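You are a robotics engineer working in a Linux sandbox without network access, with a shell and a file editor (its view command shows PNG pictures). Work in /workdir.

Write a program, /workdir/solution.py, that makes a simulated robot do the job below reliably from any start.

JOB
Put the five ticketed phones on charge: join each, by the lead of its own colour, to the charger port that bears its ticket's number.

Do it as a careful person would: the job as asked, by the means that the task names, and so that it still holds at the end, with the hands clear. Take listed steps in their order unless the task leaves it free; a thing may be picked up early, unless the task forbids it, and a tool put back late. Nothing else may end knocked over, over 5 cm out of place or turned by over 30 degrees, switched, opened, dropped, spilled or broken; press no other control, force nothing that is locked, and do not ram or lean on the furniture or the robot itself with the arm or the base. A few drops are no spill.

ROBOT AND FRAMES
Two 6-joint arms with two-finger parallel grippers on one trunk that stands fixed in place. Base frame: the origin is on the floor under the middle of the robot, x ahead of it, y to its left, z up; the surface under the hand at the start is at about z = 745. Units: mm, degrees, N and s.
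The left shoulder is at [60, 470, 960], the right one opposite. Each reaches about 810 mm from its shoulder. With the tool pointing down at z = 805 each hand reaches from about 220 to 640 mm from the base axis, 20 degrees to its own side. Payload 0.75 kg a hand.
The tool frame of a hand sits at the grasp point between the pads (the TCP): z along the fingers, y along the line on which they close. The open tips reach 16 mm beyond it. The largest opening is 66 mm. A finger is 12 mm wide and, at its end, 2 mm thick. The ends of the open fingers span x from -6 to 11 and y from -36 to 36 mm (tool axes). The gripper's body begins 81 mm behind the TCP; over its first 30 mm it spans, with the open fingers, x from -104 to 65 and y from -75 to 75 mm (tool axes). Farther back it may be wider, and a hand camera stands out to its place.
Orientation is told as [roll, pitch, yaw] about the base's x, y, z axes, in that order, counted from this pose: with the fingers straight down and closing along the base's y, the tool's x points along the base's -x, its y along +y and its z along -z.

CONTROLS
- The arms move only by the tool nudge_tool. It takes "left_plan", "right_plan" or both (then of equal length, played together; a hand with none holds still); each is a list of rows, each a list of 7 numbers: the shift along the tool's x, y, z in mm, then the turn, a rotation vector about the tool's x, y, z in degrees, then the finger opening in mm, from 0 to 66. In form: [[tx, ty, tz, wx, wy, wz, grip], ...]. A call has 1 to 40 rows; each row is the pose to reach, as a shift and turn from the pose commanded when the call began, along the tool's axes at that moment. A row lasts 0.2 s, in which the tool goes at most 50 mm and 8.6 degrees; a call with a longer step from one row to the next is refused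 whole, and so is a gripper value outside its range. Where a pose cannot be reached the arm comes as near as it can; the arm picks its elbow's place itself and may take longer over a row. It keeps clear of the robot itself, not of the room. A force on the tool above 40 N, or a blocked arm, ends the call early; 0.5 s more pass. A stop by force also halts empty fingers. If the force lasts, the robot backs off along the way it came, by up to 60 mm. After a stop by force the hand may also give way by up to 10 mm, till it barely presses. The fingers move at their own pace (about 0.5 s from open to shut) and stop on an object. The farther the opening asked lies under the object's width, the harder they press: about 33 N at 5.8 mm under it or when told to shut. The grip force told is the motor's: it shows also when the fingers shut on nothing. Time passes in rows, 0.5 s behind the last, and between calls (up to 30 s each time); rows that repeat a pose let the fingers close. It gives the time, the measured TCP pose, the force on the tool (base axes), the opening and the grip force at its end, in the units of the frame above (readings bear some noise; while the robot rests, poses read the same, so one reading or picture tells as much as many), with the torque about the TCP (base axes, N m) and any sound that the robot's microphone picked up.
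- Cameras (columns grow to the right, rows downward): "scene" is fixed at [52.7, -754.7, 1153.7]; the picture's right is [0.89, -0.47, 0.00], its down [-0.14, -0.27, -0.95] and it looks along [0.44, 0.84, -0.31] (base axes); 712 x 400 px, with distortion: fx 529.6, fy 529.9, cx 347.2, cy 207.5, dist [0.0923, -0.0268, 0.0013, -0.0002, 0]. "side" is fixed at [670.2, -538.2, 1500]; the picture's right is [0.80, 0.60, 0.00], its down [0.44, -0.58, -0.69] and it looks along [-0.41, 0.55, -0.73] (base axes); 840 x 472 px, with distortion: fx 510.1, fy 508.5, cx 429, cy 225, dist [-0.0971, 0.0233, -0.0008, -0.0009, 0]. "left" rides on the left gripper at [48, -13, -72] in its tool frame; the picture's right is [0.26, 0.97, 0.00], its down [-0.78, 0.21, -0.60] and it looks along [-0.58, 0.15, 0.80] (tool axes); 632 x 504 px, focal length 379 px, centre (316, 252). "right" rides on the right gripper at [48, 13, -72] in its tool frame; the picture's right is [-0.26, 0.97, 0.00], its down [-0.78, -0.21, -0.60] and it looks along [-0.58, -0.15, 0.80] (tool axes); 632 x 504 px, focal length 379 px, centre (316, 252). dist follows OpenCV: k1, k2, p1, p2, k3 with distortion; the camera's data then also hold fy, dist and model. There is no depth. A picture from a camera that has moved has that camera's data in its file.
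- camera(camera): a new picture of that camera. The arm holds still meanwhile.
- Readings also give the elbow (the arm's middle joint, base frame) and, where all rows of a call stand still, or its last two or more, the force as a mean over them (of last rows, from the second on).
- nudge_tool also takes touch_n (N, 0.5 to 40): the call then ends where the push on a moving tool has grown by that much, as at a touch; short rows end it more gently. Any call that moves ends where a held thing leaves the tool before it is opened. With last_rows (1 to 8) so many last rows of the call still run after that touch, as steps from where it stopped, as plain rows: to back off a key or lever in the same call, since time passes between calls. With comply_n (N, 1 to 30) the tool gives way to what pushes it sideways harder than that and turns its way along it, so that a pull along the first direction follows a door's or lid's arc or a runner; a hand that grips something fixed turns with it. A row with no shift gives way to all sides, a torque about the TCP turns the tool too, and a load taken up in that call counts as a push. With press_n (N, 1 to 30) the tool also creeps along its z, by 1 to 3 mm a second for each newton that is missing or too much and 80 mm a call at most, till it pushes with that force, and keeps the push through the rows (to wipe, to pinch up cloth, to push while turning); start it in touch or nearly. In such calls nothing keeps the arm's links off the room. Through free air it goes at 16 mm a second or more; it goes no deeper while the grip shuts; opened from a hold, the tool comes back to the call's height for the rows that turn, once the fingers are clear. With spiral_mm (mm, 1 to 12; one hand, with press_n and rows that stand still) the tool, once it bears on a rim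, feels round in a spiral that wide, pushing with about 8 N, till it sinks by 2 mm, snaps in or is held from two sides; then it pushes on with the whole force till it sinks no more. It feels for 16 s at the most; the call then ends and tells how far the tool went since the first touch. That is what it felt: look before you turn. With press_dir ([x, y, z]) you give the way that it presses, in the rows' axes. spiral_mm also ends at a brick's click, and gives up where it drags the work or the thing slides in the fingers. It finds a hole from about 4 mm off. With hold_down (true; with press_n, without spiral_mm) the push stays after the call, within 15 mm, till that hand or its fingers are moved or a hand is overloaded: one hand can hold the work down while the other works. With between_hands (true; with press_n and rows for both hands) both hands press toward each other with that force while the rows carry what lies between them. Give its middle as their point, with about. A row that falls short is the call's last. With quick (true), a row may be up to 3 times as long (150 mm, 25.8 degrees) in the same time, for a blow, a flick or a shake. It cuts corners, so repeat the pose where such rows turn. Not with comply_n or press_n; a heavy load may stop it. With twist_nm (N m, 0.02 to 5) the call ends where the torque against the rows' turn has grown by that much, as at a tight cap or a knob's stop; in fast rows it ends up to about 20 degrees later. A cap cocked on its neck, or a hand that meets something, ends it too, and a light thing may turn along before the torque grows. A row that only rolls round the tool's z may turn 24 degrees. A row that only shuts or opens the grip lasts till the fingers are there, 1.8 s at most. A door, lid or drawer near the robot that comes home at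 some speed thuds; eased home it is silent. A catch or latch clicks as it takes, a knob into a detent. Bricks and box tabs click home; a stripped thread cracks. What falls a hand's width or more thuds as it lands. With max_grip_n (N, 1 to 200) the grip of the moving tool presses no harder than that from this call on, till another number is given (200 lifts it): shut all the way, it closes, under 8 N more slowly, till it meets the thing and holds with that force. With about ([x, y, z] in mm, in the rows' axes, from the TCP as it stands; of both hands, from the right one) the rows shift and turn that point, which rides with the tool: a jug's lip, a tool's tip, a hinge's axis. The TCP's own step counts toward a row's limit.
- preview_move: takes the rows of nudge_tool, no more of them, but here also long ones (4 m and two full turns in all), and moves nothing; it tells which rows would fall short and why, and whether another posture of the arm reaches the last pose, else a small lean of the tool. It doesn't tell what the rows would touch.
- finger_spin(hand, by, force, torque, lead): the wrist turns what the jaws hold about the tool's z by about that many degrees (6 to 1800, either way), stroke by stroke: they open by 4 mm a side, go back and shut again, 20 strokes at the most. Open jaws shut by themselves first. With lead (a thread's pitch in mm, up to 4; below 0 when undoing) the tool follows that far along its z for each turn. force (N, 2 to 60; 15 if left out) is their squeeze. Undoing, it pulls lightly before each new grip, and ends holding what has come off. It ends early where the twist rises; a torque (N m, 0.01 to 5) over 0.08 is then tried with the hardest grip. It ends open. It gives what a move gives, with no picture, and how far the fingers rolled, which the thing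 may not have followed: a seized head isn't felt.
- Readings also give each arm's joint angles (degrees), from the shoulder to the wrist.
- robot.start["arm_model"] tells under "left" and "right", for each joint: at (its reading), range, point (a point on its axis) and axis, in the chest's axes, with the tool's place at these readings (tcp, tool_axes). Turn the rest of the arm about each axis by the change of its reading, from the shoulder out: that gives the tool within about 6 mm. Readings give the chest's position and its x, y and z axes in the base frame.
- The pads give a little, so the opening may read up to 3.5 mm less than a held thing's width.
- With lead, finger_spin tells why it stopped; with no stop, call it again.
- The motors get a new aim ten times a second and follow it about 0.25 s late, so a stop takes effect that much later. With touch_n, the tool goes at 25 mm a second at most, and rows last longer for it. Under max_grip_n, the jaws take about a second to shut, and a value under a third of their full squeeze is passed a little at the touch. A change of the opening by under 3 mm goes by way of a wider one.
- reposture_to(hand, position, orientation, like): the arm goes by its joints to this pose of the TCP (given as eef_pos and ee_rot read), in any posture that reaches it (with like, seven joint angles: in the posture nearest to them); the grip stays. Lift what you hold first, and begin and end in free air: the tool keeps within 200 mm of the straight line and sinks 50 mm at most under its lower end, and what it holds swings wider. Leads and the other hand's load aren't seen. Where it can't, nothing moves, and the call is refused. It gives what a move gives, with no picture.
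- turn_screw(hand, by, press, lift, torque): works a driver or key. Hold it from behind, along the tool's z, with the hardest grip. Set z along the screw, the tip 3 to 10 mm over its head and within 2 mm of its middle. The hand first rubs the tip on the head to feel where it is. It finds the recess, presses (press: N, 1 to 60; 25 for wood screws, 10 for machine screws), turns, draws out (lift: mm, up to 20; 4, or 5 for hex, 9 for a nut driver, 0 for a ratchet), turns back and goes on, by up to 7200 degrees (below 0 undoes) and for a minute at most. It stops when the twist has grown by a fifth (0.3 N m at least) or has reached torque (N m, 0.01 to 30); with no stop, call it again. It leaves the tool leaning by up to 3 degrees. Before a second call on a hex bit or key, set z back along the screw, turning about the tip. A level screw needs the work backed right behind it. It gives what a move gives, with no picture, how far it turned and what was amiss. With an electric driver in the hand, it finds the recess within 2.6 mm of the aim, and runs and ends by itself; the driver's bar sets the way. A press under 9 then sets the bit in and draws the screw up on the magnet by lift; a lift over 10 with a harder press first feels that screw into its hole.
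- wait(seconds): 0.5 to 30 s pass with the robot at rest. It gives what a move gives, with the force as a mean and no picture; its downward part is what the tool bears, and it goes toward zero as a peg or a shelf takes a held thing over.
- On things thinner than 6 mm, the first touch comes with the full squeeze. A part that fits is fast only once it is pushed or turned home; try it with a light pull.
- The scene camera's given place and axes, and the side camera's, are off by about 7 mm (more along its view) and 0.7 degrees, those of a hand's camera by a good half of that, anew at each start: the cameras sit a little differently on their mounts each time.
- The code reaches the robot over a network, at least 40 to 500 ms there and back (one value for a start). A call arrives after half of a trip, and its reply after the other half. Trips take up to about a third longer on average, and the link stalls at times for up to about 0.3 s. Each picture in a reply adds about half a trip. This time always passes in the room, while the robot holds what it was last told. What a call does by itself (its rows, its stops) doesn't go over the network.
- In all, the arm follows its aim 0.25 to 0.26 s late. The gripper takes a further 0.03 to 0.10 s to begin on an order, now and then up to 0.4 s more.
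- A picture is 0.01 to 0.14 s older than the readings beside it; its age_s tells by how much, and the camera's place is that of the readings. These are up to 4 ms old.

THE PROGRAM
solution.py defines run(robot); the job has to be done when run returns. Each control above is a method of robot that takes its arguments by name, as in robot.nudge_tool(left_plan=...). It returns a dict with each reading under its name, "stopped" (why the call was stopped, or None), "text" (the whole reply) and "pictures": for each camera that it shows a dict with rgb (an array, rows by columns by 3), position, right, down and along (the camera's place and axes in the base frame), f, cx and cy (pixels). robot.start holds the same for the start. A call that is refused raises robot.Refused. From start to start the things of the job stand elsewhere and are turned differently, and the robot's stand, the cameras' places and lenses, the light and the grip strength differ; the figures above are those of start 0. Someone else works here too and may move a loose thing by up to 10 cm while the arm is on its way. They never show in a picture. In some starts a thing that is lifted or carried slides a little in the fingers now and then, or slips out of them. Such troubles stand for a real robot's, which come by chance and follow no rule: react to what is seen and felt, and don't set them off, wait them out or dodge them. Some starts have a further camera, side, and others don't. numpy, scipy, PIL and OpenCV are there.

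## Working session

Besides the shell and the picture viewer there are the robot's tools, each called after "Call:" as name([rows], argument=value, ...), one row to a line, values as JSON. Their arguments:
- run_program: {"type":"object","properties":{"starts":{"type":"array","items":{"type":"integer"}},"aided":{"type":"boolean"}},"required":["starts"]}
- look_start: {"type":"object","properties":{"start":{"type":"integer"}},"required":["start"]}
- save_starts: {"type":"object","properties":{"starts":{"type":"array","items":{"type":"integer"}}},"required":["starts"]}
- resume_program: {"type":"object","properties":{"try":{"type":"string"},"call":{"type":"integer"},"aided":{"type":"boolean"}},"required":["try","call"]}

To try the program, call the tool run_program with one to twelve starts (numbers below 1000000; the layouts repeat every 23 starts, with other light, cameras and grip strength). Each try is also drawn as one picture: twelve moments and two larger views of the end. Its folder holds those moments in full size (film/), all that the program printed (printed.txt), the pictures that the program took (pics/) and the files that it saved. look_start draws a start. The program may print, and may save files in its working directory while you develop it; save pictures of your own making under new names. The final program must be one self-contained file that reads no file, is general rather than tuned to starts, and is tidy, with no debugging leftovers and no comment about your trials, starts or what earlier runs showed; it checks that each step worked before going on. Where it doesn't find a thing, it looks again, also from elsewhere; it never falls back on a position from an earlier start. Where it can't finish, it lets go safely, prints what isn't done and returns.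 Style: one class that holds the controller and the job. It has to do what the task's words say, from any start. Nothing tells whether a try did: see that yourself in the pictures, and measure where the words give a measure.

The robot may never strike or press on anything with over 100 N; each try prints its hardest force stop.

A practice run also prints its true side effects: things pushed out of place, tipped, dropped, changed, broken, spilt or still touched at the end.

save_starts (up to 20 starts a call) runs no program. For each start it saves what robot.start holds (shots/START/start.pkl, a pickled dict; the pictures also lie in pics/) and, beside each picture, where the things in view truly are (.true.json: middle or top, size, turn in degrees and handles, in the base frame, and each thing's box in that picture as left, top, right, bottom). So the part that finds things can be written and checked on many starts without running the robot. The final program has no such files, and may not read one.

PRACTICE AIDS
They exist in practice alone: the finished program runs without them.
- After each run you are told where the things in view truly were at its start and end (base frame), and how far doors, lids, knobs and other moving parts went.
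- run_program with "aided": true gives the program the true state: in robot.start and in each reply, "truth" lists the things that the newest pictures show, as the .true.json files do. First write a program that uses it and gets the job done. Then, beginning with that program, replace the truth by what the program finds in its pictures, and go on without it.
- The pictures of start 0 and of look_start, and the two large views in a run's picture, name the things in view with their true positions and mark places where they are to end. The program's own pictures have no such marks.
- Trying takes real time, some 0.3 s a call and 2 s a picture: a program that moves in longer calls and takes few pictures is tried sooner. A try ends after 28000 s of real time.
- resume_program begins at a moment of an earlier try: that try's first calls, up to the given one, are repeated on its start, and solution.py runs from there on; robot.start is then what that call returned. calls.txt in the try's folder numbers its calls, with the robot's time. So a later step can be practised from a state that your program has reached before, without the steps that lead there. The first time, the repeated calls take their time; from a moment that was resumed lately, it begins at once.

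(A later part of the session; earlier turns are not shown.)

```bash
cd /workdir && cat src/c_sight.py src/d_things.py
```

```text
    # ------------------------------------------------------------------ sight

    def new_view(self, arm, picture):
        """A picture with the table's grey made white, split into channels and classes of colour."""
        rgb = cv2.GaussianBlur(np.asarray(picture["rgb"], np.float32), (0, 0), 0.7)
        high = rgb.max(2)
        if arm.white is None:
            arm.white = np.median(rgb[(high > 0.5 * np.percentile(high, 85)) & (rgb.min(2) > 0.78 * high)], 0)
        rgb, glare = rgb / arm.white, np.clip((high - 235) / 15, 0, 1)
        hue, saturation, high = cv2.split(cv2.cvtColor(rgb, cv2.COLOR_RGB2HSV))
        chroma = saturation * high
        classes = np.full(hue.shape, OTHER, np.uint8)
        classes[(saturation < 0.15) & (high > 0.55)] = GREY
        classes[(np.abs(hue - 30) < 8) & (saturation > 0.25) & (saturation < 0.62) & (high > 0.25)] = WOOD
        brownish = (hue > 13) & (hue < 60) & ((hue < 38) | (saturation < 0.5))
        classes[(saturation > 0.3) & (high > 0.3) & ~brownish] = PAINT
        classes[(high < 0.5) & (chroma < 0.09)] = DARK
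        view = SimpleNamespace(focal=picture["f"], centre=np.array([picture["cx"], picture["cy"]]), hue=hue,
                               channels=[high - chroma, high, (rgb[..., 0] - rgb[..., 2]) * 1.5, chroma, None],
                               classes=classes, glare=glare, size=np.array(hue.shape[::-1]))
        view.covered = self.finger_mask(arm, view)
        return view

    def finger_mask(self, arm, view):
        """The pixels that the hand itself, or the plug in it, takes up."""
        hulls = [(FINGER_HULL + (0, arm.width / 2, 0)) * (1, side, 1) for side in (-1, 1)]
        hulls = [np.int32(project(view, self.mount(arm), hull)) for hull in hulls]
        mask = cv2.morphologyEx(np.uint8(view.classes == DARK), cv2.MORPH_OPEN, np.ones((25, 25)))
        mask[:max(hull[0, 1] for hull in hulls) + 15] = 0
        for hull in hulls:
            cv2.fillConvexPoly(mask, cv2.convexHull(hull), 1)
        mask = cv2.dilate(mask, np.ones((5, 5)))
        if arm.held:
            (length, width, height), nose = arm.held.size.body, arm.held.size.nose
            for box in (corners((-length - 40, 0), width, height), corners((0, nose[0]), *nose[1:])):
                fill(mask, view, self.mount(arm), carry(arm.held.in_hand, box), 1)
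        return mask

    def look(self, arm):
        """Takes a picture, and corrects the arm's estimate by what it shows of the rack."""
        reply = self.robot.camera(camera=arm.name)
        self.listen(reply)
        picture = reply["pictures"][arm.name]
        arm.joints = self.backward(arm, self.camera_reading(picture) @ inverse(arm.mount), arm.joints)[0]
        view = self.new_view(arm, picture)
        self.age_estimate(arm)
        view.rack_points = self.sight_rack(arm, view)
        view.camera = self.camera(arm)
        return view

    def age_estimate(self, arm):
        """The slack of the joints is the less known, the farther they have moved."""
        kept = np.ones(len(arm.state))
        kept[SLACK] = 0.97 * np.exp(-np.linalg.norm(arm.joints - arm.last_seen) / (70 * DEG))
        arm.state, arm.last_seen = arm.state * kept, arm.joints
        arm.covariance = arm.covariance * np.outer(kept, kept) + np.diag((1 - kept ** 2) * FIRST_SPREAD ** 2)

    @staticmethod
    def match_edges(view, camera, edges, reach, hidden):
        """Seeks each edge point across its edge; gives the points, where they were found and the edges' normals."""
        outward = unit(np.cross(edges.tangent, edges.point - camera[:3, 3]))
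        outward *= -np.sign(np.sum(outward * edges.higher, 1, keepdims=True))
        points = edges.point + outward * edges.radius[:, None]
        pixels = project(view, camera, points)
        normals = unit(project(view, camera, points + edges.tangent) - pixels)[:, ::-1] * (-1, 1)
        normals *= np.sign(np.sum((pixels - project(view, camera, points + outward)) * normals, 1, keepdims=True))
        shown = edges.shown & np.all((pixels > 4) & (pixels < view.size - 5), 1)
        shown &= (points - camera[:3, 3]) @ camera[:3, 2] > 20
        offsets = np.arange(-reach - 1.5, reach + 1.6, 0.5)
        lines = pixels[:, None] + offsets[:, None] * normals[:, None]
        profiles = np.zeros(lines.shape[:2])
        for channel in set(edges.channel):
            profiles[edges.channel == channel] = sample(view.channels[channel], lines[edges.channel == channel])
        rise, offsets = profiles[:, 4:] - profiles[:, :-4], offsets[3:-3]
        best = np.argmax(rise[:, 1:-1] * (1 - 0.4 * (offsets / reach) ** 2), 1)
        left, peak, right = (rise[np.arange(len(rise)), best + k] for k in range(3))
        fraction = np.clip(0.5 * (left - right) / np.minimum(left - 2 * peak + right, -1e-6), -1, 1)
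        hits = pixels + (offsets[best] + 0.5 * fraction)[:, None] * normals
        if hidden is not None:
            shown &= ~sample(hidden, hits[:, None] + np.array([[-2], [0], [2]]) * normals[:, None]).any(1)
        found = shown & (peak > 0.07) & (peak >= np.maximum(left, right))
        return points[found], hits[found], normals[found], shown.sum()

    def fit_edges(self, view, camera_at, edges_from, prior, covariance, guess, reaches, hidden=None):
        """Finds the parameters at which a model's edges lie on those of the picture."""
        information, spread = np.linalg.inv(covariance), np.sqrt(np.diag(covariance))
        result = SimpleNamespace(value=prior, covariance=covariance, agreeing=0, share=0.0)
        for reach in reaches:
            camera = camera_at(guess)
            points, hits, normals, shown = self.match_edges(view, camera, edges_from(camera[:3, 3]), reach, hidden)
            if len(points) < 8:
                return result
            for _ in range(2):
                misses, jacobian = slope(lambda at: np.sum((project(view, camera_at(at), points) - hits) * normals, 1),
                                         guess, spread * 1e-3)
                scale = 0.5 * reach
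                weighted = jacobian.T / (1 + (misses / scale) ** 2) ** 2 / scale ** 2
                system = weighted @ jacobian + information
                guess = guess - np.linalg.solve(system, weighted @ misses + information @ (guess - prior))
        agreeing = np.sum(np.abs(misses) < 1.2)
        return SimpleNamespace(value=guess, covariance=np.linalg.inv(system), agreeing=agreeing, share=agreeing / shown)

    def sight_fingers(self, arm):
        """Finds where the camera sits on the hand, from the outline of the open fingers."""
        view = self.new_view(arm, self.robot.start["pictures"][arm.name])
        view.channels[HIGH] = np.minimum(view.channels[HIGH], 1.0)
        edges, smooth = finger_edges(arm.width), cv2.GaussianBlur(np.minimum(view.channels[HIGH], 0.6), (0, 0), 2)
        shifts = np.array(list(itertools.product(range(-14, 15), range(-14, 15), range(-12, 13, 3))), float)
        points = edges.point - (shifts @ arm.mount[:3, :3].T)[:, None]
        across = unit(np.cross(edges.tangent, edges.point - arm.mount[:3, 3]))
        across *= np.sign(np.sum(across * edges.higher, 1, keepdims=True))
        contrast = sum(side * sample(smooth, project(view, arm.mount, points + side * across), 0.4) for side in (-1, 1))
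        guess = arm.state.copy()
        guess[MOUNT][3:] = shifts[contrast.sum(1).argmax()]
        fit = self.fit_edges(view, lambda state: self.mount(arm, state), lambda eye: edges,
                             arm.state, arm.covariance, guess, (8, 5, 3, 2, 1.5))
        if fit.share > 0.4:
            arm.state, arm.covariance = fit.value, fit.covariance

    def sight_rack(self, arm, view):
        """Corrects the estimate by the rack's edges; gives the number of edge points that agree with it."""
        camera = self.camera(arm)
        _, jacobian = slope(lambda state: twist(inverse(camera) @ self.camera(arm, state)),
                            arm.state, FIRST_SPREAD * 1e-3)
        doubt = jacobian @ arm.covariance @ jacobian.T
        distance = np.hypot(camera[0, 3], camera[2, 3] - HOLE_HEIGHT)
        blur = view.focal * np.sqrt(np.trace(doubt[:3, :3]) + np.trace(doubt[3:, 3:]) / distance ** 2)
        guess, needed, taken = arm.state, 12, {plug.hole for plug in self.plugs if plug.seated}
        if blur > 15:
            guess = guess + arm.covariance @ jacobian.T @ np.linalg.solve(doubt, self.seek_rack(view, camera, doubt))
            needed = 80
        reaches = [reach for reach in (10, 7, 4, 3, 2, 2) if reach < max(4 * blur, 5)]
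        fit = self.fit_edges(view, lambda state: self.camera(arm, state), lambda eye: rack_edges(eye, taken),
                             arm.state, arm.covariance, guess, reaches, view.covered)
        if fit.agreeing < needed or fit.share < 0.45:
            return 0
        arm.state, arm.covariance = fit.value, fit.covariance
        return fit.agreeing

    def seek_rack(self, view, camera, doubt):
        """The change of the camera's pose at which the rack's colours best match the picture."""
        points, kinds = rack_patches()
        local = carry(inverse(camera), points)
        scores = [cv2.GaussianBlur(np.float32((view.classes == kind) * 2.0 - 0.7) * (1 - view.covered), (0, 0), 2)
                  for kind in range(OTHER)]
        changes = self.random.multivariate_normal(np.zeros(6), doubt, 12000)
        for scatter in (0.3, 0.2, 0.12, 0.07, 0.04, 0.02, 0):
            seen = (local - changes[:, None, 3:]) @ Rotation.from_rotvec(changes[:, :3]).as_matrix()
            pixels = project(view, np.eye(4), seen)
            score = sum(sample(image, pixels[:, kinds == kind]).sum(1) for kind, image in enumerate(scores))
            score -= np.sum(changes @ np.linalg.inv(doubt) * changes, 1)
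            best = changes[np.argsort(-score)[:60]]
            spread = np.cov(best.T) * 0.2 + np.diag([0.05] * 3 + [20] * 3) ** 2 * scatter ** 2
            changes = np.r_[best, best.repeat(40, 0) + self.random.multivariate_normal(np.zeros(6), spread, 2400)]
        return best[0]

    # ------------------------------------------------------------------ tickets and plugs

    @staticmethod
    def patch(view, middle, half, shape):
        """The pixels of a level rectangle, or None if the picture does not show all of it."""
        x, y = np.meshgrid(*(np.linspace(h, -h, count) for h, count in zip(half, shape)), indexing="ij")
        pixels = project(view, view.camera, np.dstack([x, y, 0 * x]) + middle)
        hidden = sample(view.covered, pixels, 1).any()
        return None if hidden or blocked(view.camera[:3, 3], np.array([middle], float), *CHARGER)[0] else pixels

    @staticmethod
    def new_lead(number, views):
        """A lead with the colour that the pictures show round the front of its phone, where there is no glare."""
        front, pixels = corners((0, 12), 50, PHONE[2]) + (0, BAYS[number], HOLE_HEIGHT), []
        for view in views:
            painted = fill(np.zeros_like(view.classes), view, view.camera, front, 1) * (view.classes == PAINT) > 0
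            strengths = view.channels[CHROMA] / (view.channels[HIGH] + DIMNESS)
            pixels.append([image[painted] for image in (view.hue * DEG, strengths, view.glare)])
        hues, strengths, glare = np.hstack(pixels)
        clear = glare <= np.percentile(glare, 3)
        return SimpleNamespace(number=number, strength=np.percentile(strengths[clear], 70),
                               hue=np.arctan2(np.median(np.sin(hues[clear])), np.median(np.cos(hues[clear]))))

    @staticmethod
    def new_plug(lead, kind, hole):
        """A plug that has not been seen yet; the search for it begins before its hole."""
        return SimpleNamespace(name=f"the {kind} plug for bay {lead.number + 1}", lead=lead, kind=kind, hole=hole,
                               size=PLUGS[kind], pose=frame(shift=(-100, hole, 0)), seated=False, seen=False,
                               turns=0, setbacks=0, ways=[], mistakes=[], spots=[])

    def read_tickets(self, views):
        """Pairs each phone with the port whose label looks like its ticket's number; False if one is not seen well."""
        def clearest(middle, half, shape):
            seen = [(view, self.patch(view, middle, half, shape)) for view in views]
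            seen = [(view, pixels) for view, pixels in seen if pixels is not None]
            return max(seen, key=lambda pair: np.prod(np.ptp(pair[1], axis=(0, 1))), default=None)

        tickets = [clearest((35.5, y, 47), (16, 12), (33, 25)) for y in BAYS]
        labels = [clearest((17.7, y, 70), (16.6, 13.1), (39, 31)) for y in PORTS]
        if any(seen is None for seen in tickets + labels):
            return False
        tickets, labels = ([sample(view.channels[HIGH], pixels) for view, pixels in seen] for seen in (tickets, labels))
        likeness = np.array([[cv2.matchTemplate(label, ticket, cv2.TM_CCOEFF_NORMED).max() for label in labels]
                             for ticket in tickets])
        bays, ports = linear_sum_assignment(-likeness)
        if likeness[bays, ports].min() < 0.7:
            return False
        for number, port in enumerate(ports):
            lead = self.new_lead(number, views)
            large, small = self.new_plug(lead, "large", PORTS[port]), self.new_plug(lead, "small", BAYS[number])
            large.partner, small.partner, lead.plugs = small, large, (large, small)
            self.leads.append(lead)
            self.plugs += [large, small]
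        return True

    @staticmethod
    def tint(view, lead, strictness=2):
        """How strongly each pixel shows a lead's colour; without strictness, blurred edges stay where they are.

        Glare shifts the hue, so it is judged less strictly.
        """
        away = view.hue * np.float32(DEG) - np.float32(lead.hue)
        likeness = np.cos(away) - strictness * (1 - 0.75 * view.glare) * np.abs(np.sin(away))
        return 3 * view.channels[CHROMA] * (np.maximum(likeness, 0) if strictness else likeness)

    def chart(self, view):
        """Sorts a picture's pixels by the leads' colours, and draws what it shows of the table into the map."""
        view.labels = np.full(view.hue.shape, FREE, np.uint8)
        for lead in self.leads:
            view.labels[self.tint(view, lead) > 1.2 * lead.strength * (view.channels[HIGH] + DIMNESS)] = lead.number
        free, round_it = view.labels == FREE, np.ones((7, 7))
        view.labels[free & (cv2.erode(view.labels, round_it) < cv2.dilate(view.labels * ~free, round_it))] = SEAM
        rays = unit(np.dstack([np.indices(view.size).T - view.centre, np.full(view.hue.shape, view.focal)]))
        too_far = -rays @ view.camera[2, :3] < max(0.42, view.camera[2, 3] / 450)
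        view.loose = np.where(too_far | (view.covered > 0), np.uint8(UNSEEN), view.labels)
        for number, bay in enumerate(BAYS):
            phone = corners((-2, PHONE[0]), *PHONE[1:]) + (0, bay, HOLE_HEIGHT)
            case = fill(np.full_like(view.labels, UNSEEN), view, view.camera, phone, number)
            view.loose[case == view.labels] = UNSEEN
        for plug in self.plugs:
            if plug.seated:
                fill(view.loose, view, view.camera, carry(seat_of(plug), corners((-28, 0), 20, 10)), UNSEEN)
        view.layers = [layer(view, height, 2) for height in LAYERS]
        view.table = layer(view, LAYERS[0])
        self.table = np.where(view.table == UNSEEN, self.table, view.table)
        self.views.append(view)

    def lumps(self, lead):
        """Places where the recent pictures agree on a lump of a lead's colour, thicker than its cable."""
        scores, found = [], []
        for number, height in enumerate(LAYERS):
            total, least, count = 0, 1, 0
            for labels in (view.layers[number] for view in self.views):
                own, leads, unseen = (cv2.GaussianBlur(np.float32(part), (0, 0), 2.25)
                                      for part in (labels == lead.number, labels < FREE, labels == UNSEEN))
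                bulk = own / (1 - 0.7 * (leads - own)) - 3 * np.maximum(cv2.blur(own, (31, 31)) - 0.25, 0)
                seen = unseen < 0.3
                total, least, count = total + bulk * seen, np.minimum(least, np.where(seen, bulk, 1)), count + seen
            scores.append((count > (number > 0)) * (total / np.maximum(count, 1) + least) / 2 - height / 1000)
        best = np.max(scores, 0)
        while len(found) < 8 and best.max() > 0.42:
            row, column = np.unravel_index(best.argmax(), best.shape)
            height = LAYERS[np.argmax([score[row, column] for score in scores])]
            found.append(np.r_[MAP_CORNER + (2 * row, 2 * column), height])
            cv2.circle(best, (int(column), int(row)), 7, 0, -1)
        return found

    def spot_plug(self, plug):
        """Where the recent pictures most likely show a loose plug, or None."""
        loose, best = [end for end in plug.lead.plugs if not end.seated], None
        fits = [self.refit(end) for end in loose if end.seen]
        for place in [None, *self.lumps(plug.lead)]:
            if place is not None:
                fits += [self.fit_plug(end, *guess) for end in loose for guess in self.guesses(end, place)]
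            fits = sorted(filter(None, fits), key=lambda fit: -fit.merit)
            distinct = (fit for fit in fits if fit is fits[0] or apart(fit.pose, fits[0].pose) > 12)
            best = next((fit for fit in distinct if fit.plug is plug), None)
            if best and best.quality > 0.85:
                break
        return best

    def refit(self, plug):
        return self.fit_plug(plug, angles_of(plug.pose), middle_of(plug.pose))

    def witnesses(self, place):
        """The recent pictures that show all round a place; the three closest, the closest first."""
        ring = place + grid((-14, 0, 14), (-14, 0, 14), (0,))[None]
        views = [view for view in self.views if (place - view.camera[:3, 3]) @ view.camera[:3, 2] > 20
                 and np.sum(sample(view.loose, project(view, view.camera, ring), UNSEEN) == UNSEEN) < 4]
        return sorted(views, key=lambda view: np.linalg.norm(place - view.camera[:3, 3]))[:3]

    @staticmethod
    def match_stencil(views, plug, angles, places):
        """How well a plug's stencil matches the pictures at each of some angles, and at which of the places."""
        worth = np.array([[0.6] * FREE + [1, 0], [0.3] * FREE + [-1, 0]])
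        worth[:, plug.lead.number] = -1, 1
        turns = Rotation.from_euler("xyz", angles, degrees=True).as_matrix()
        above = places[:, 2] - resting_height(plug.size, turns)[:, None]
        scores = np.minimum(above + 1, 0) / 20 - np.clip(above, 0, 25) / 400 - np.abs(angles) @ [[0.0005], [0.001], [0]]
        for view in views:
            points, weights = plug_stencil(plug.size, unit(places.mean(0) - view.camera[:3, 3]) @ turns)
            points = np.float32(points @ turns.transpose(0, 2, 1))[:, None] + np.float32(places[:, None])
            pixels = project(view, view.camera, points)
            labels = sample(view.loose, pixels.reshape(-1, len(weights), 2), UNSEEN)
            scores += (worth[np.int8(weights > 0), labels] @ np.abs(weights)).reshape(scores.shape) / len(views)
        return scores.max(1), places[scores.argmax(1)]

    def guesses(self, plug, place):
        """Two ways, of different headings, in which a plug may lie near a place: its angles and its middle."""
        steps = np.arange(-10, 10.1, 2.5)
        angles = grid((0, 90), (0, -35, 35) if place[2] > 10 else (0,), range(0, 360, 15))
        scores, places = self.match_stencil(self.witnesses(place), plug, angles, place + grid(steps, steps, (0,)))
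        first = scores.argmax()
        second = np.argmax(scores * (np.cos((angles[:, 2] - angles[first, 2]) * DEG) < 0.7))
        least = max(0.4, scores[first] - 0.2)
        return [(angles[index], places[index]) for index in (first, second) if scores[index] > least]

    def fit_plug(self, plug, angles, place):
        """Fits a loose plug: first its stencil to its colour in several pictures, then its outline to the closest."""
        views = self.witnesses(place)
        if not views:
            return None
        view, ray = views[0], place - views[0].camera[:3, 3]
        ways = np.array([(1, 0, 0), (0, 1, 0), ray / ray[2]])
        for scale in (1, 1, 1, 0.5, 0.25):
            steps = np.array([0, -scale, scale])
            turns = grid((0, 90), angles[1] + 14 * steps, angles[2] + 8 * steps)
            shifts = grid(2 * steps, 2 * steps, 7 * steps) @ ways
            scores, places = self.match_stencil(views, plug, turns, place + shifts)
            angles, place = turns[scores.argmax()], places[scores.argmax()]
        if scores.max() < 0.45:
            return None
        guess = frame(Rotation.from_euler("xyz", angles, degrees=True).as_rotvec(), place)
        guess = shifted(guess, ways[2] * max(resting_height(plug.size, guess[:3, :3]) - place[2], -2))
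        guess = guess @ frame(shift=(plug.size.body[0] / 2, 0, 0))
        view.channels[TINT] = self.tint(view, plug.lead)
        hidden = np.uint8((view.loose != FREE) & (view.loose != plug.lead.number))
        reaches = np.maximum(np.array([3, 2, 1.2, 0.8]) * view.focal / np.linalg.norm(ray), 2)
        fit = self.fit_edges(view, lambda change: inverse(nudged(guess, change)) @ view.camera,
                             lambda eye: plug_edges(eye, plug.size), np.zeros(6),
                             np.diag([3 * DEG, 5 * DEG, 5 * DEG, 3, 2, 2]) ** 2, np.zeros(6), reaches, hidden)
        pose = nudged(guess, fit.value) if fit.share > 0.45 else guess
        quality = 0.7 * scores.max() + 0.3 * fit.share
        merit = quality - 0.1 * sum(apart(pose, mistake) < 10 for mistake in plug.mistakes[-3:])
        if plug.seen:
            merit += 0.15 * (same_place(pose, plug.pose) and quality > 0.6) - min(apart(pose, plug.pose), 150) / 2500
        close = sum(np.linalg.norm(place - each.camera[:3, 3]) < 2 * NEAR_LOOK for each in views)
        return SimpleNamespace(plug=plug, pose=pose, quality=quality, merit=merit, close_looks=close)

    def sight_held_plug(self, arm, view):
        """Finds how the plug sits between the fingers, squarely if their opening allows; False if it is not seen."""
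        plug, middle, opening = arm.held, frame(shift=(-12, 0, 0)), arm.width + PAD_GIVE
        last = cant_of(inverse(plug.in_hand))
        square = plug.in_hand @ middle @ frame((last * DEG, 0, 0))
        spread = np.diag([5 * DEG, 12 * DEG, 2 * DEG, 5, 0.4, 4]) ** 2

        def placed(change):
            return nudged(square, np.r_[0, change[1:]]) @ frame((-change[0], 0, 0)) @ inverse(middle)

        def fitted(cant, guess, reaches):
            return self.fit_edges(view, lambda change: inverse(placed(change)) @ self.mount(arm),
                                  lambda eye: plug_edges(eye, plug.size, placed(guess), opening),
                                  np.r_[cant * DEG, np.zeros(5)], spread, guess, reaches)

        def fitting(cants, tolerance):
            widths = np.abs(np.c_[np.cos(np.radians(cants)), np.sin(np.radians(cants))]) @ plug.size.body[1:]
            return [cant for cant, width in zip(cants, widths) if abs(width - opening) < tolerance]

        view.channels[TINT], fits = self.tint(view, plug.lead), []
        cants = fitting((last, 0, 90), 1.0) or fitting((last, *sorted(range(-75, 91, 15), key=abs)), 1.5)
        for cant, (pitch, along, up) in itertools.product(cants, HELD_GUESSES):
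            fit = fitted(cant, np.array([cant * DEG, pitch * DEG, 0, along, 0, up]), (12, 8, 5, 3))
            fits.append((fit.share * fit.agreeing * (1 - abs(cant - last) / 400), cant, fit))
            if fit.share > (0.72 if abs(cant) < 8 else 0.85):
                break
        _, cant, best = max(fits, key=lambda entry: entry[0], default=(0, 0, None))
        if best is None or best.share < 0.5:
            return False
        view.channels[TINT] = self.tint(view, plug.lead, 0)
        plug.in_hand = placed(fitted(cant, best.value, (2, 2, 2)).value)
        return True

    def draped(self, arm, view, lead, points):
        """Whether a picture shows another lead at some points that ride with the tool."""
        labels = sample(view.labels, project(view, self.mount(arm), points[None]), UNSEEN)
        return np.mean((labels < SEAM) & (labels != lead.number)) > 0.06

    @staticmethod
    def sight_phone(view, plug):
        """Where a picture shows the front of a small plug's phone, or None."""
        poses = [phone_pose(plug.hole, drawn, False) for drawn in np.arange(-3, 80, 0.5)]
        poses += [phone_pose(plug.hole + y, drawn, True) for drawn, y in grid(range(46, 155, 2), range(-12, 13, 3))]
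        own, stencil = np.float32(view.labels == plug.lead.number), phone_stencil()
        own[view.covered > 0] = np.nan
        placed = (np.array([carry(pose, points) for pose in poses]) for points in stencil)
        inside, outside = (sample(own, project(view, view.camera, points), np.nan) for points in placed)
        scores = np.nan_to_num(inside - outside).mean(1)
        return poses[scores.argmax()] if scores.max() > 0.3 else None

    def sight_seat(self, view, plug):
        """What a picture shows of a plug at its hole, in which it may sit, stand out or droop.

        That is: how much more of its colour than of bare ground, whether its outline is clear, its pose, and its gap.
        """
        hole = self.sight_phone(view, plug) if plug.kind == "small" else None
        hole, view.channels[TINT] = seat_of(plug) if hole is None else hole, self.tint(view, plug.lead)
        shown = np.where(view.covered > 0, np.uint8(UNSEEN), view.labels)
        hidden = np.uint8((shown != FREE) & (shown != plug.lead.number))
        spread, seats = np.diag([3 * DEG, 4 * DEG, 5 * DEG, 4, 1, 0.5]) ** 2, []

        def presence(pose):
            back = carry(pose, grid((-21, -18, -15, -12), (-4, 0, 4), (4,)))
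            labels = sample(shown, project(view, view.camera, back[None]), UNSEEN)
            return np.mean(labels == plug.lead.number) - np.mean(labels == FREE)

        for gap, droop in ((0, 0), (4.5, 5), (5.5, 17)):
            guess = max((hole @ frame((0, -droop * DEG, swing * DEG)) @ frame(shift=(-gap, 0, 0))
                         for swing in (0, -6, 6, -12, 12, -18, 18)), key=presence)
            fit = self.fit_edges(view, lambda change: inverse(nudged(guess, change)) @ view.camera,
                                 lambda eye: plug_edges(eye, plug.size), np.zeros(6), spread, np.zeros(6),
                                 (12, 8, 5, 3, 2), hidden)
            gap -= fit.value[3]
            clear = fit.share > 0.5 and fit.covariance[3, 3] < 1 and gap < plug.size.nose[0] + 0.7
            seats.append(SimpleNamespace(presence=presence(guess), clear=clear, pose=nudged(guess, fit.value), gap=gap))
        return max(seats, key=lambda seat: seat.clear)
```

```bash
cd /workdir && sed -n 1,360p src/e_job.py
```

```text
    # ------------------------------------------------------------------ looking about

    def survey(self):
        """Finds the rack with both hands, reads the tickets and notes where the plugs lie."""
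        views = []
        for arm in self.arms:
            self.sight_fingers(arm)
        for aside in ((0, 0, 0), (-40, 50, 40), (20, -30, -30)):
            for arm in self.arms:
                seen = []
                for place, pitch in (((400, 130, 960), -25), ((380, 20, 930), -10), ((400, 260, 930), -15)):
                    self.travel(arm, self.from_base(arm, np.add(place, aside) * (1, arm.side, 1), pitch=pitch))
                    seen.append(self.look(arm))
                for y in (0, 150, 260) if arm.side > 0 else (-175, -290, -360):
                    goal = hand_pose(np.add((-160, y, 150), aside), pitch=-5)
                    if any(view.rack_points for view in seen) and self.ease(arm, goal, SCANT):
                        self.travel(arm, goal)
                        seen.append(self.look(arm))
                arm.located = arm.located or sum(view.rack_points > 0 for view in seen) >= 3
                views += [view for view in seen if view.rack_points]
            if all(arm.located for arm in self.arms) and self.read_tickets(views):
                break
        else:
            raise RuntimeError("the charger and the tickets could not be made out")
        for view in views:
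            self.chart(view)
        for y in range(-300, 301, 150):
            self.look_down((-285, y), NEAR_LOOK, self.nearer_arms(y))
        for plug in self.plugs:
            fit = self.spot_plug(plug)
            if fit and fit.merit > 0.6:
                plug.pose, plug.seen = fit.pose, True
        for plug in self.plugs:
            plug.side = 1 if plug.pose[1, 3] > plug.partner.pose[1, 3] else -1

    def nearer_arms(self, y):
        """Both arms; first the one on whose side a place lies."""
        return sorted(self.arms, key=lambda arm: -arm.side * (y + arm.state[RACK][1]))

    def look_down(self, place, height, arms, offset=(0, 0)):
        """Looks down on a place of the table with the first hand that gets there; gives the picture, or None."""
        for aside, arm in itertools.product((0, 45, 90), arms):
            x, y = min(place[0] + 24 - height / 3, -55) + offset[0], place[1] + (aside + offset[1]) * arm.side
            goal = hand_pose((x, y, height))
            if self.ease(arm, goal, SCANT) > 10:
                self.travel(arm, goal, grip=66)
                self.chart(self.look(arm))
                return self.views[-1]
        return None

    def find(self, plug):
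        """Finds a plug from close above, from two sides if in doubt; looks all over the table if need be."""
        self.views, last = [], middle_of(plug.pose)[:2]
        others = grid((-80, -240), np.arange(-440, 441, 160) + self.random.uniform(-40, 40))
        others = sorted(others, key=lambda place: np.hypot(*(place - last)))
        if plug.partner.seated:
            others = [place for place in others if abs(place[1] - plug.partner.hole) < 450]
        for place, height in [(last, NEAR_LOOK), (last, WIDE_LOOK), *((place, WIDE_LOOK) for place in others)]:
            offset = (0, 0)
            for _ in range(4):
                between = abs(place[1] + self.arms[0].state[RACK][1]) < 70
                self.look_down(place, height, self.nearer_arms(plug.hole if between else place[1]), offset)
                fit = self.spot_plug(plug)
                if not fit or fit.merit < 0.5:
                    break
                plain = fit.quality > 0.82 and middle_of(fit.pose)[2] < 6 and not plug.setbacks
                if fit.close_looks + plain >= 2 and fit.merit > 0.68:
                    plug.pose, plug.seen = fit.pose, True
                    return
                if fit.close_looks == 3:
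                    break
                place, height, offset = middle_of(fit.pose), NEAR_LOOK, ((0, 0), (-45, 35), (10, -35))[fit.close_looks]
        if not fit or fit.merit < 0.45 or not fit.close_looks:
            plug.turns += TURNS_IN_A_ROW // 2
            raise RuntimeError("it was not found")
        plug.pose, plug.seen = fit.pose, True

    # ------------------------------------------------------------------ planning

    def crossings(self):
        """For each lead and each other one, how often the recent pictures show it between two bits of the other."""
        counts = np.zeros((UNSEEN + 1, UNSEEN + 1))
        for view in self.views:
            thin = np.where(cv2.blur(np.float32(view.table < SEAM), (25, 25)) > 0.6, UNSEEN, view.table)
            for step in itertools.product(range(-8, 9, 2), range(0, 9, 2)):
                one, other = np.roll(thin, step, (0, 1)), np.roll(thin, np.negative(step), (0, 1))
                between = (one == other) & (one != thin)
                np.add.at(counts, (thin[between], one[between]), 1)
        return counts

    def working_order(self):
        """The plugs, lead by lead, so that none is pulled from under another lead, and few come to lie under one.

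        What slack a lead has left trails toward where it came from. A lead twists where one end is carried past the
        other, and would roll a loose plug over; so that is left for its second end.
        """
        def overlap(lead, plug):
            low, high = sorted(end.hole for end in lead.plugs)
            trail = 0.45 * (1 - (high - low) / SLACK_SPAN) * np.mean([end.pose[1, 3] - end.hole for end in lead.plugs])
            outside = max(low + min(trail, 0) - plug.pose[1, 3], plug.pose[1, 3] - high - max(trail, 0))
            return np.clip(1 - outside / 50, 0, 1) * (1 + (abs(trail) > 60))

        def hindrance(leads):
            return sum(sum(overlap(lead, plug) for lead in leads[:rank]) ** 2
                       * (0.5 + abs(plug.hole - plug.pose[1, 3]) / 200)
                       + 5 * sum(on_top[later.number, lead.number] for lead in leads[:rank])
                       for rank, later in enumerate(leads) for plug in later.plugs)

        def strain(plug):
            span = plug.side * (plug.hole - plug.partner.pose[1, 3])
            return max(30 - span, span / 100)

        crossings = self.crossings()
        on_top = crossings > 2 * crossings.T + 15
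        leads = min(itertools.permutations(self.leads), key=hindrance)
        return [plug for lead in leads for plug in sorted(lead.plugs, key=strain)]

    def clutter(self, lead, place, width, opening):
        """How much of the room that the open fingers need round a part of a lead is taken up by other things.

        A cable that hangs above the table counts for less; it is known by a second picture that sees past it.
        """
        x, y = np.meshgrid(np.arange(-8, 8.1), np.arange(-opening / 2 - 3, opening / 2 + 3.1))
        pixels = cells(carry(place, np.dstack([x, y, 0 * x])))
        labels = sample(self.table, pixels, UNSEEN)
        others = (labels < FREE) & ((labels != lead.number) | (np.abs(y) > width / 2 + 2.5))
        seen = np.array([sample(view.table, pixels, UNSEEN) for view in self.witnesses(place[:3, 3])] + [labels])
        hanging = np.any((seen == FREE) | ((seen == lead.number) & (np.abs(y) < width / 2)), 0)
        return np.mean(others * (1 - 0.7 * hanging)) + 0.1 * np.mean(labels == UNSEEN)

    def trace(self, plug):
        """Level poses along a lying plug and its cable: how far behind its front, and whether bare cable shows."""
        place, across, track = level(plug.pose) @ frame(shift=(10, 0, 0)), np.arange(-6, 6.1), []
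        place[2, 3] = CABLE
        for behind in range(-5, 171, 5):
            place = nudged(place, (0, 0, 0, -5, 0, 0))
            own = sample(self.table, cells(carry(place, [[(0, y, 0) for y in across]])), UNSEEN)[0] == plug.lead.number
            bare = behind > 30 and 3 <= own.sum() <= 9
            if bare:
                place = nudged(place, (0, 0, -across[own].mean() / 9, 0, across[own].mean(), 0))
            track.append(SimpleNamespace(pose=place, behind=behind, bare=bare))
        return track

    def covers(self, plug, track):
        """Where another lead passes over a track: how far along it, and how high.

        All pictures have to agree on the place, and in one of them the lead has to hide the track near it.
        """
        room = grid((-1.25, 1.25), (-1.5, 0, 1.5), np.arange(min(middle_of(plug.pose)[2], 40), 43, 3))
        spine, found, hidden = (room[:, 1] == 0) & (room[:, 2] == room[0, 2]), [], [np.inf]
        for step in track:
            points = carry(step.pose, room)[None]
            labels = np.reshape([sample(view.loose, project(view, view.camera, points), UNSEEN)
                                 for view in self.witnesses(step.pose[:3, 3])], (-1, len(room)))
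            others = (labels < FREE) & (labels != plug.lead.number)
            taken = others.any(0) & np.all(others | (labels == UNSEEN), 0)
            found.append(np.c_[step.behind - room[taken, 0], points[0, taken, 2]])
            if np.any(others & spine & (labels != SEAM)):
                hidden.append(step.behind)
        along, height = np.concatenate(found).T
        return np.array([along, height])[:, np.abs(along[:, None] - hidden).min(1) < 10 + height]

    def barriers(self, plug, step):
        """Where other leads cross the straight way back from a step of a plug's track."""
        return self.covers(plug, [SimpleNamespace(pose=step.pose @ frame(shift=(-way, 0, 0)), behind=step.behind + way)
                                  for way in range(0, 151, 5)])

    def plan_draw(self, plug, grip, covers):
        """Settles how far a plug is drawn back before it is lifted; gives the cost of the leads that stay in the way.

        It should come out from under all that lies before the fingers; these must not run into what lies behind them,
        nor pull on the lead's other end.
        """
        along, pose, way = covers[0], footing(plug)[0] @ grip.pose, -grip.place[:3, 0]
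        behind, barred = (far - grip.behind + np.interp(height, (15, OVER_CABLES), (0, 55 * np.tan(grip.lean * DEG)))
                          for far, height in (covers, grip.barriers))
        need, usual = along[behind < 0].max(initial=-20) + 20, 25 if grip.on_body else min(grip.behind + 15, 70)
        draw = min(max(need, usual), barred[barred >= 0].min(initial=150) - 10)
        tether = (pose - seat_of(plug.partner))[:2, 3]
        slack = max(SLACK_SPAN - grip.behind, np.hypot(*tether) + 25) if plug.partner.seated else np.inf
        while draw > 0 and not (pose[0, 3] + way[0] * draw > ROOM[0] - 40
                                and np.hypot(*(tether + way[:2] * draw)) <= slack
                                and self.has_room(shifted(pose, 1.3 * way * draw), grip.opening - 8)):
            draw -= 5
        draw, nearest = max(draw, 0), along[behind >= 0].min(initial=200) - max(grip.behind, 20)
        grip.draw = way * draw @ pose[:3, :3]
        return (7 * (need > draw + 5) + 7 * (grip.behind > LOOSE_END and draw < 40) + 3 * np.any(np.abs(behind) < 6)
                + max(draw - 25, 0) / 40 + np.interp(nearest, (18, 40), (15, 0)))

    def grips(self, plug):
        """Ways to take a loose plug by its body, or else by its cable; the best come first."""
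        (lying, width, height), track, found = footing(plug), self.trace(plug), []
        squarely, barriers = width > height and abs(plug.pose[2, 0]) < 0.3, self.barriers(plug, track[1])
        for behind, spare in itertools.product((12.5, 16, 9.5, 19, 6, 22, 1), (14, 8)):
            clutter = self.clutter(plug.lead, lying @ frame(shift=(-behind, 0, 0)), width, width + spare)
            headroom = 2 if clutter > 0.01 and not plug.setbacks % 2 else 7 + 4 * bool(plug.spots)
            for lean, cant, reverse, cost in (REAR_STANCES if behind > 5 else FRONT_STANCES) + UPRIGHT_STANCES:
                found.append(SimpleNamespace(
                    pose=canted(grip_on(height, lean, behind, reverse), cant, width), place=lying, behind=behind,
                    lean=lean, opening=width + spare, parting=height + headroom, on_body=True, barriers=barriers,
                    plugs_in=squarely and lean < 0 and 9 < behind < 20,
                    cost=cost + 40 * clutter + abs(behind - 13) / 8 * (behind > 5) + 0.3 * (spare < 10)))
        for step in (step for step in track if step.bare and step.behind <= 130 and lying[2, 3] < 12):
            clutter, barriers = self.clutter(plug.lead, step.pose, 2 * CABLE, 15), self.barriers(plug, step)
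            for lean, cant, reverse, cost in CABLE_STANCES + UPRIGHT_STANCES:
                found.append(SimpleNamespace(
                    pose=inverse(lying) @ step.pose @ canted(grip_on(2 * CABLE, lean, 0, reverse), cant, 0),
                    place=step.pose, behind=step.behind, lean=lean, opening=15, parting=8, on_body=False,
                    barriers=barriers, plugs_in=False,
                    cost=cost + 40 * clutter + step.behind / 40 + max(5 - 2 * plug.setbacks, 0)))
        found = [grip for grip in found if self.has_room(lying @ grip.pose, grip.opening)]
        covers = self.covers(plug, track)
        for grip in found:
            pose = lying @ grip.pose
            cramped = sum(not self.has_room(pose, grip.opening, margin) for margin in (5, 8))
            grip.cost += self.plan_draw(plug, grip, covers) + min(plug.setbacks, 5) * 0.7 * self.random.random()
            grip.cost += (max(0, ROOM[0] - 20 - pose[0, 3]) / 15 + 4 * cramped) * (1 + plug.setbacks)
        return lying, sorted(found, key=lambda grip: grip.cost)

    def ease_at_hole(self, arm, plug, held_at):
        """With how much ease a hand that holds a plug so gets it home."""
        return self.ease(arm, seat_of(plug, -plug.size.nose[0] - 3) @ held_at, SCANT)

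    def plan_leg(self, plug):
        """The hand and the grip with which to take a plug, and the way on from there; or None.

        It is plugged in directly, after it has gone from hand to hand once or there and back, or else laid down again.
        """
        (lying, grips), best = self.grips(plug), None
        on_edge = not any(grip.plugs_in for grip in grips) and footing(plug)[1] < footing(plug)[2]
        for grip, (rank, arm) in itertools.product(grips, enumerate(self.nearer_arms(plug.hole))):
            rear, front = covered_by(grip.pose)
            ways = {"laid down": 4 + 2 * on_edge + rank * (1.5 + 2 * len(plug.spots))}
            if grip.on_body and (rear > -10 if rank else front < -11):
                ways["passed"] = (1.5 if rank else 3) + plug.ways.count("passed")
            if grip.plugs_in and self.spare_reach(arm, seat_of(plug) @ grip.pose) > 3 + 6 * rank * (1 + plug.setbacks):
                ways["direct"] = 0.2 * rank + plug.ways.count("direct")
            if best and grip.cost + min(ways.values()) >= best.cost:
                continue
            taking = self.ease(arm, lying @ grip.pose)
            if taking > 8:
                if "direct" in ways:
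                    plugging = self.ease_at_hole(arm, plug, grip.pose)
                    ways["direct"] += max(0, 20 - plugging) / 8 if plugging > 8 else np.inf
                way = min(ways, key=ways.get)
                strain = max(0, 20 - taking) / 15 + max(0, 12 - self.spare_reach(arm, lying @ grip.pose)) / 6
                cost = grip.cost + ways[way] + strain
                if best is None or cost < best.cost:
                    best = SimpleNamespace(arm=arm, grip=grip, way=way, cost=cost)
        return best

    def choose_leg(self, plug):
        """Plans how to take a plug; the worse the best grip is, the more looks are first taken along its cable."""
        leg = self.plan_leg(plug)
        for bearable, behind, height, offset in ((2, 65, NEAR_LOOK, (0, 0)), (5, 35, NEAR_LOOK, (25, -45)),
                                                 (12, 90, WIDE_LOOK, (-30, 40))):
            if leg is None or leg.grip.cost > bearable:
                arms = sorted(self.arms, key=lambda arm: arm.parked)
                self.look_down(carry(plug.pose, (-behind, 0, 0)), height, arms, offset)
                leg = self.plan_leg(plug)
        if leg is None:
            raise RuntimeError("no hand reaches it")
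        return leg

    def plan_pass(self, giver, at_front):
        """The poses of both hands, the giver's first, in which the other takes the held plug in the air; or None."""
        plug, best, most = giver.held, None, 12
        given, taken = inverse(plug.in_hand), second_grip(plug, at_front)
        if taken is None:
            return None
        between = (giver.side * (roll_of(taken) - roll_of(given)) - 70 * DEG) % np.pi + 70 * DEG
        given = frame((-giver.side * between - roll_of(given), 0, 0)) @ given
        taken = frame((-roll_of(taken), 0, 0)) @ taken
        x, y, z = np.subtract(MEETING, giver.state[RACK][:3])
        y = np.clip(y, plug.partner.hole - 200, plug.partner.hole + 200) if plug.partner.seated else y
        for yaw, roll in itertools.product((0, 20, -20), range(20, 100, 15)):
            pose = frame((0, 0, yaw * DEG * giver.side), (x, y, z)) @ frame((roll * DEG * giver.side, 0, 0))
            ease = self.ease(giver, pose @ given) if between - roll * DEG < 105 * DEG else 0
            if ease > most:
                ease = min(ease, self.ease(self.other(giver), pose @ taken))
            if ease > most:
                best, most = (pose @ given, pose @ taken), ease
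            if most > 25:
                break
        return best

    def clearances(self, plug, spots):
        """How far a plug would lie from the other leads at each of some spots."""
        clear = np.uint8((self.table == FREE) | (self.table == plug.lead.number))
        for other in self.plugs:
            if other is not plug:
                pose, tail = seat_of(other) if other.seated else other.pose, 90 if other is plug.partner else 45
                ends = np.int32(cells(carry(pose, [(5, 0, 0), (-tail, 0, 0)])))
                cv2.line(clear, *ends, 0, 34 if other.seated else 16)
        outline = np.array([(along, side, 0, 1) for along, width in ((-36, 0), (-24, 6), (-12, 8), (0, 8), (6, 0))
                            for side in (-width, width)])
        distances = cv2.distanceTransform(clear, cv2.DIST_L2, 3)
        return sample(distances, cells((spots @ outline.T).transpose(0, 2, 1))).min(1)

    def free_spot(self, arm, plug, held_at, near=None):
        """A clear place where this hand can lay a plug down, best within reach of the hand that plugs it in; or None.

        The stiff lead swings a plug round when it is let go, the farther the more it was carried sideways, and
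        rolls it over if it is laid close to the lead's other end or beyond it.
        """
        x, y, turn = grid(range(*ROOM, 10), range(-400, 401, 10), (0, -15, 15)).T
        now = heading(plug.pose) / DEG
        swung = np.clip(now + (y - plug.pose[1, 3]) / 3.5, min(now, -60), max(now, 60))
        spots = level_poses(x, y, np.clip(swung, -60, 60) + turn)
        taker = self.nearer_arms(plug.hole)[0]
        spare = np.min([[self.spare_reach(taker, level_poses(x, y, swung + doubt) @ grip_on(8, lean, 12.5))
                         for lean in (-33, -18, 0)] for doubt in (-15, 15)], 0)
        costs = np.maximum(25 - spare.max(0), 0) / 2 + np.clip((20 - spare[:2].max(0)) / 5, 0, 6)
        if near is not None:
            costs = np.minimum(costs, 10) + np.maximum(np.abs(np.hypot(x - near[0], y - near[1]) - 45) - 15, 0) / 3
        anchor = (seat_of(plug.partner) if plug.partner.seated else plug.partner.pose)[:2, 3]
        costs += np.abs(turn) / 8 + np.abs(y - plug.pose[1, 3]) / 60 + np.abs(x + 110) / 60
        if plug.side * (plug.pose[1, 3] - anchor[1]) > 0:
            costs += np.clip((115 - plug.side * (y - anchor[1])) / 5, 0, 15)
        costs += np.maximum(150 - np.hypot(*(carry(plug.pose, (-150, 0, 0))[:2] - np.c_[x, y]).T), 0) / 12
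        costs -= np.minimum(self.clearances(plug, spots), 20)
        costs += np.maximum(np.hypot(x - anchor[0], y - anchor[1]) - SLACK_SPAN, 0) / (2 if plug.partner.seated else 20)
        costs += sum(8 * np.exp(-np.hypot(x - spot[0], y - spot[1]) / 40) for spot in plug.spots)
        for index in np.argsort(costs + 1000 * (self.spare_reach(arm, spots @ held_at) < 5))[:400]:
            if self.has_room(spots[index] @ held_at, 30) and self.ease(arm, spots[index] @ held_at) > 10:
                return spots[index]
        return None

    # ------------------------------------------------------------------ handling a plug

    def approach(self, arm, plug, grip):
        """Brings the open fingers above a plug and looks whether it is still there; gives the pose to grip at."""
        goal = footing(plug)[0] @ grip.pose
        rise = max(OVER_CABLES - carry(goal, TIPS)[2], 30)
        self.travel(arm, goal @ frame(shift=(0, 0, rise / goal[2, 2])), grip=grip.opening + 14)
        view = self.look(arm)
        self.chart(view)
        fit = plug.seen and self.refit(plug)
        spine = project(view, view.camera, carry(plug.pose, grid(range(-21, 0, 2), (0,), (0,)))[None])
        if fit and fit.quality > 0.65 and same_place(fit.pose, plug.pose):
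            plug.pose = fit.pose if grip.on_body else plug.pose
        elif np.mean(sample(view.loose, spine, UNSEEN) == FREE) > 0.35:
            raise RuntimeError("it no longer lies where it lay")
        return footing(plug)[0] @ grip.pose

    def grasp(self, arm, plug, grip):
        """Takes hold of a plug.

        The fingers go down shut and open only just above it, so that no other cable comes between them.
        """
        goal = self.approach(arm, plug, grip)
        self.set_grip(arm, 1)
        self.move(arm, shifted(goal, (0, 0, grip.parting + 3)), stride=8)
        self.settle(arm, shifted(goal, (0, 0, grip.parting)), (2, 1.2, 2.5, 1.5))
        self.set_grip(arm, grip.opening)
        if self.settle(arm, goal, (2.5, 2, 1, np.inf)) > 3.5:
            raise RuntimeError("the fingers came down on something")
        self.set_grip(arm, 0)
        self.judge_width(arm, plug, grip)
```

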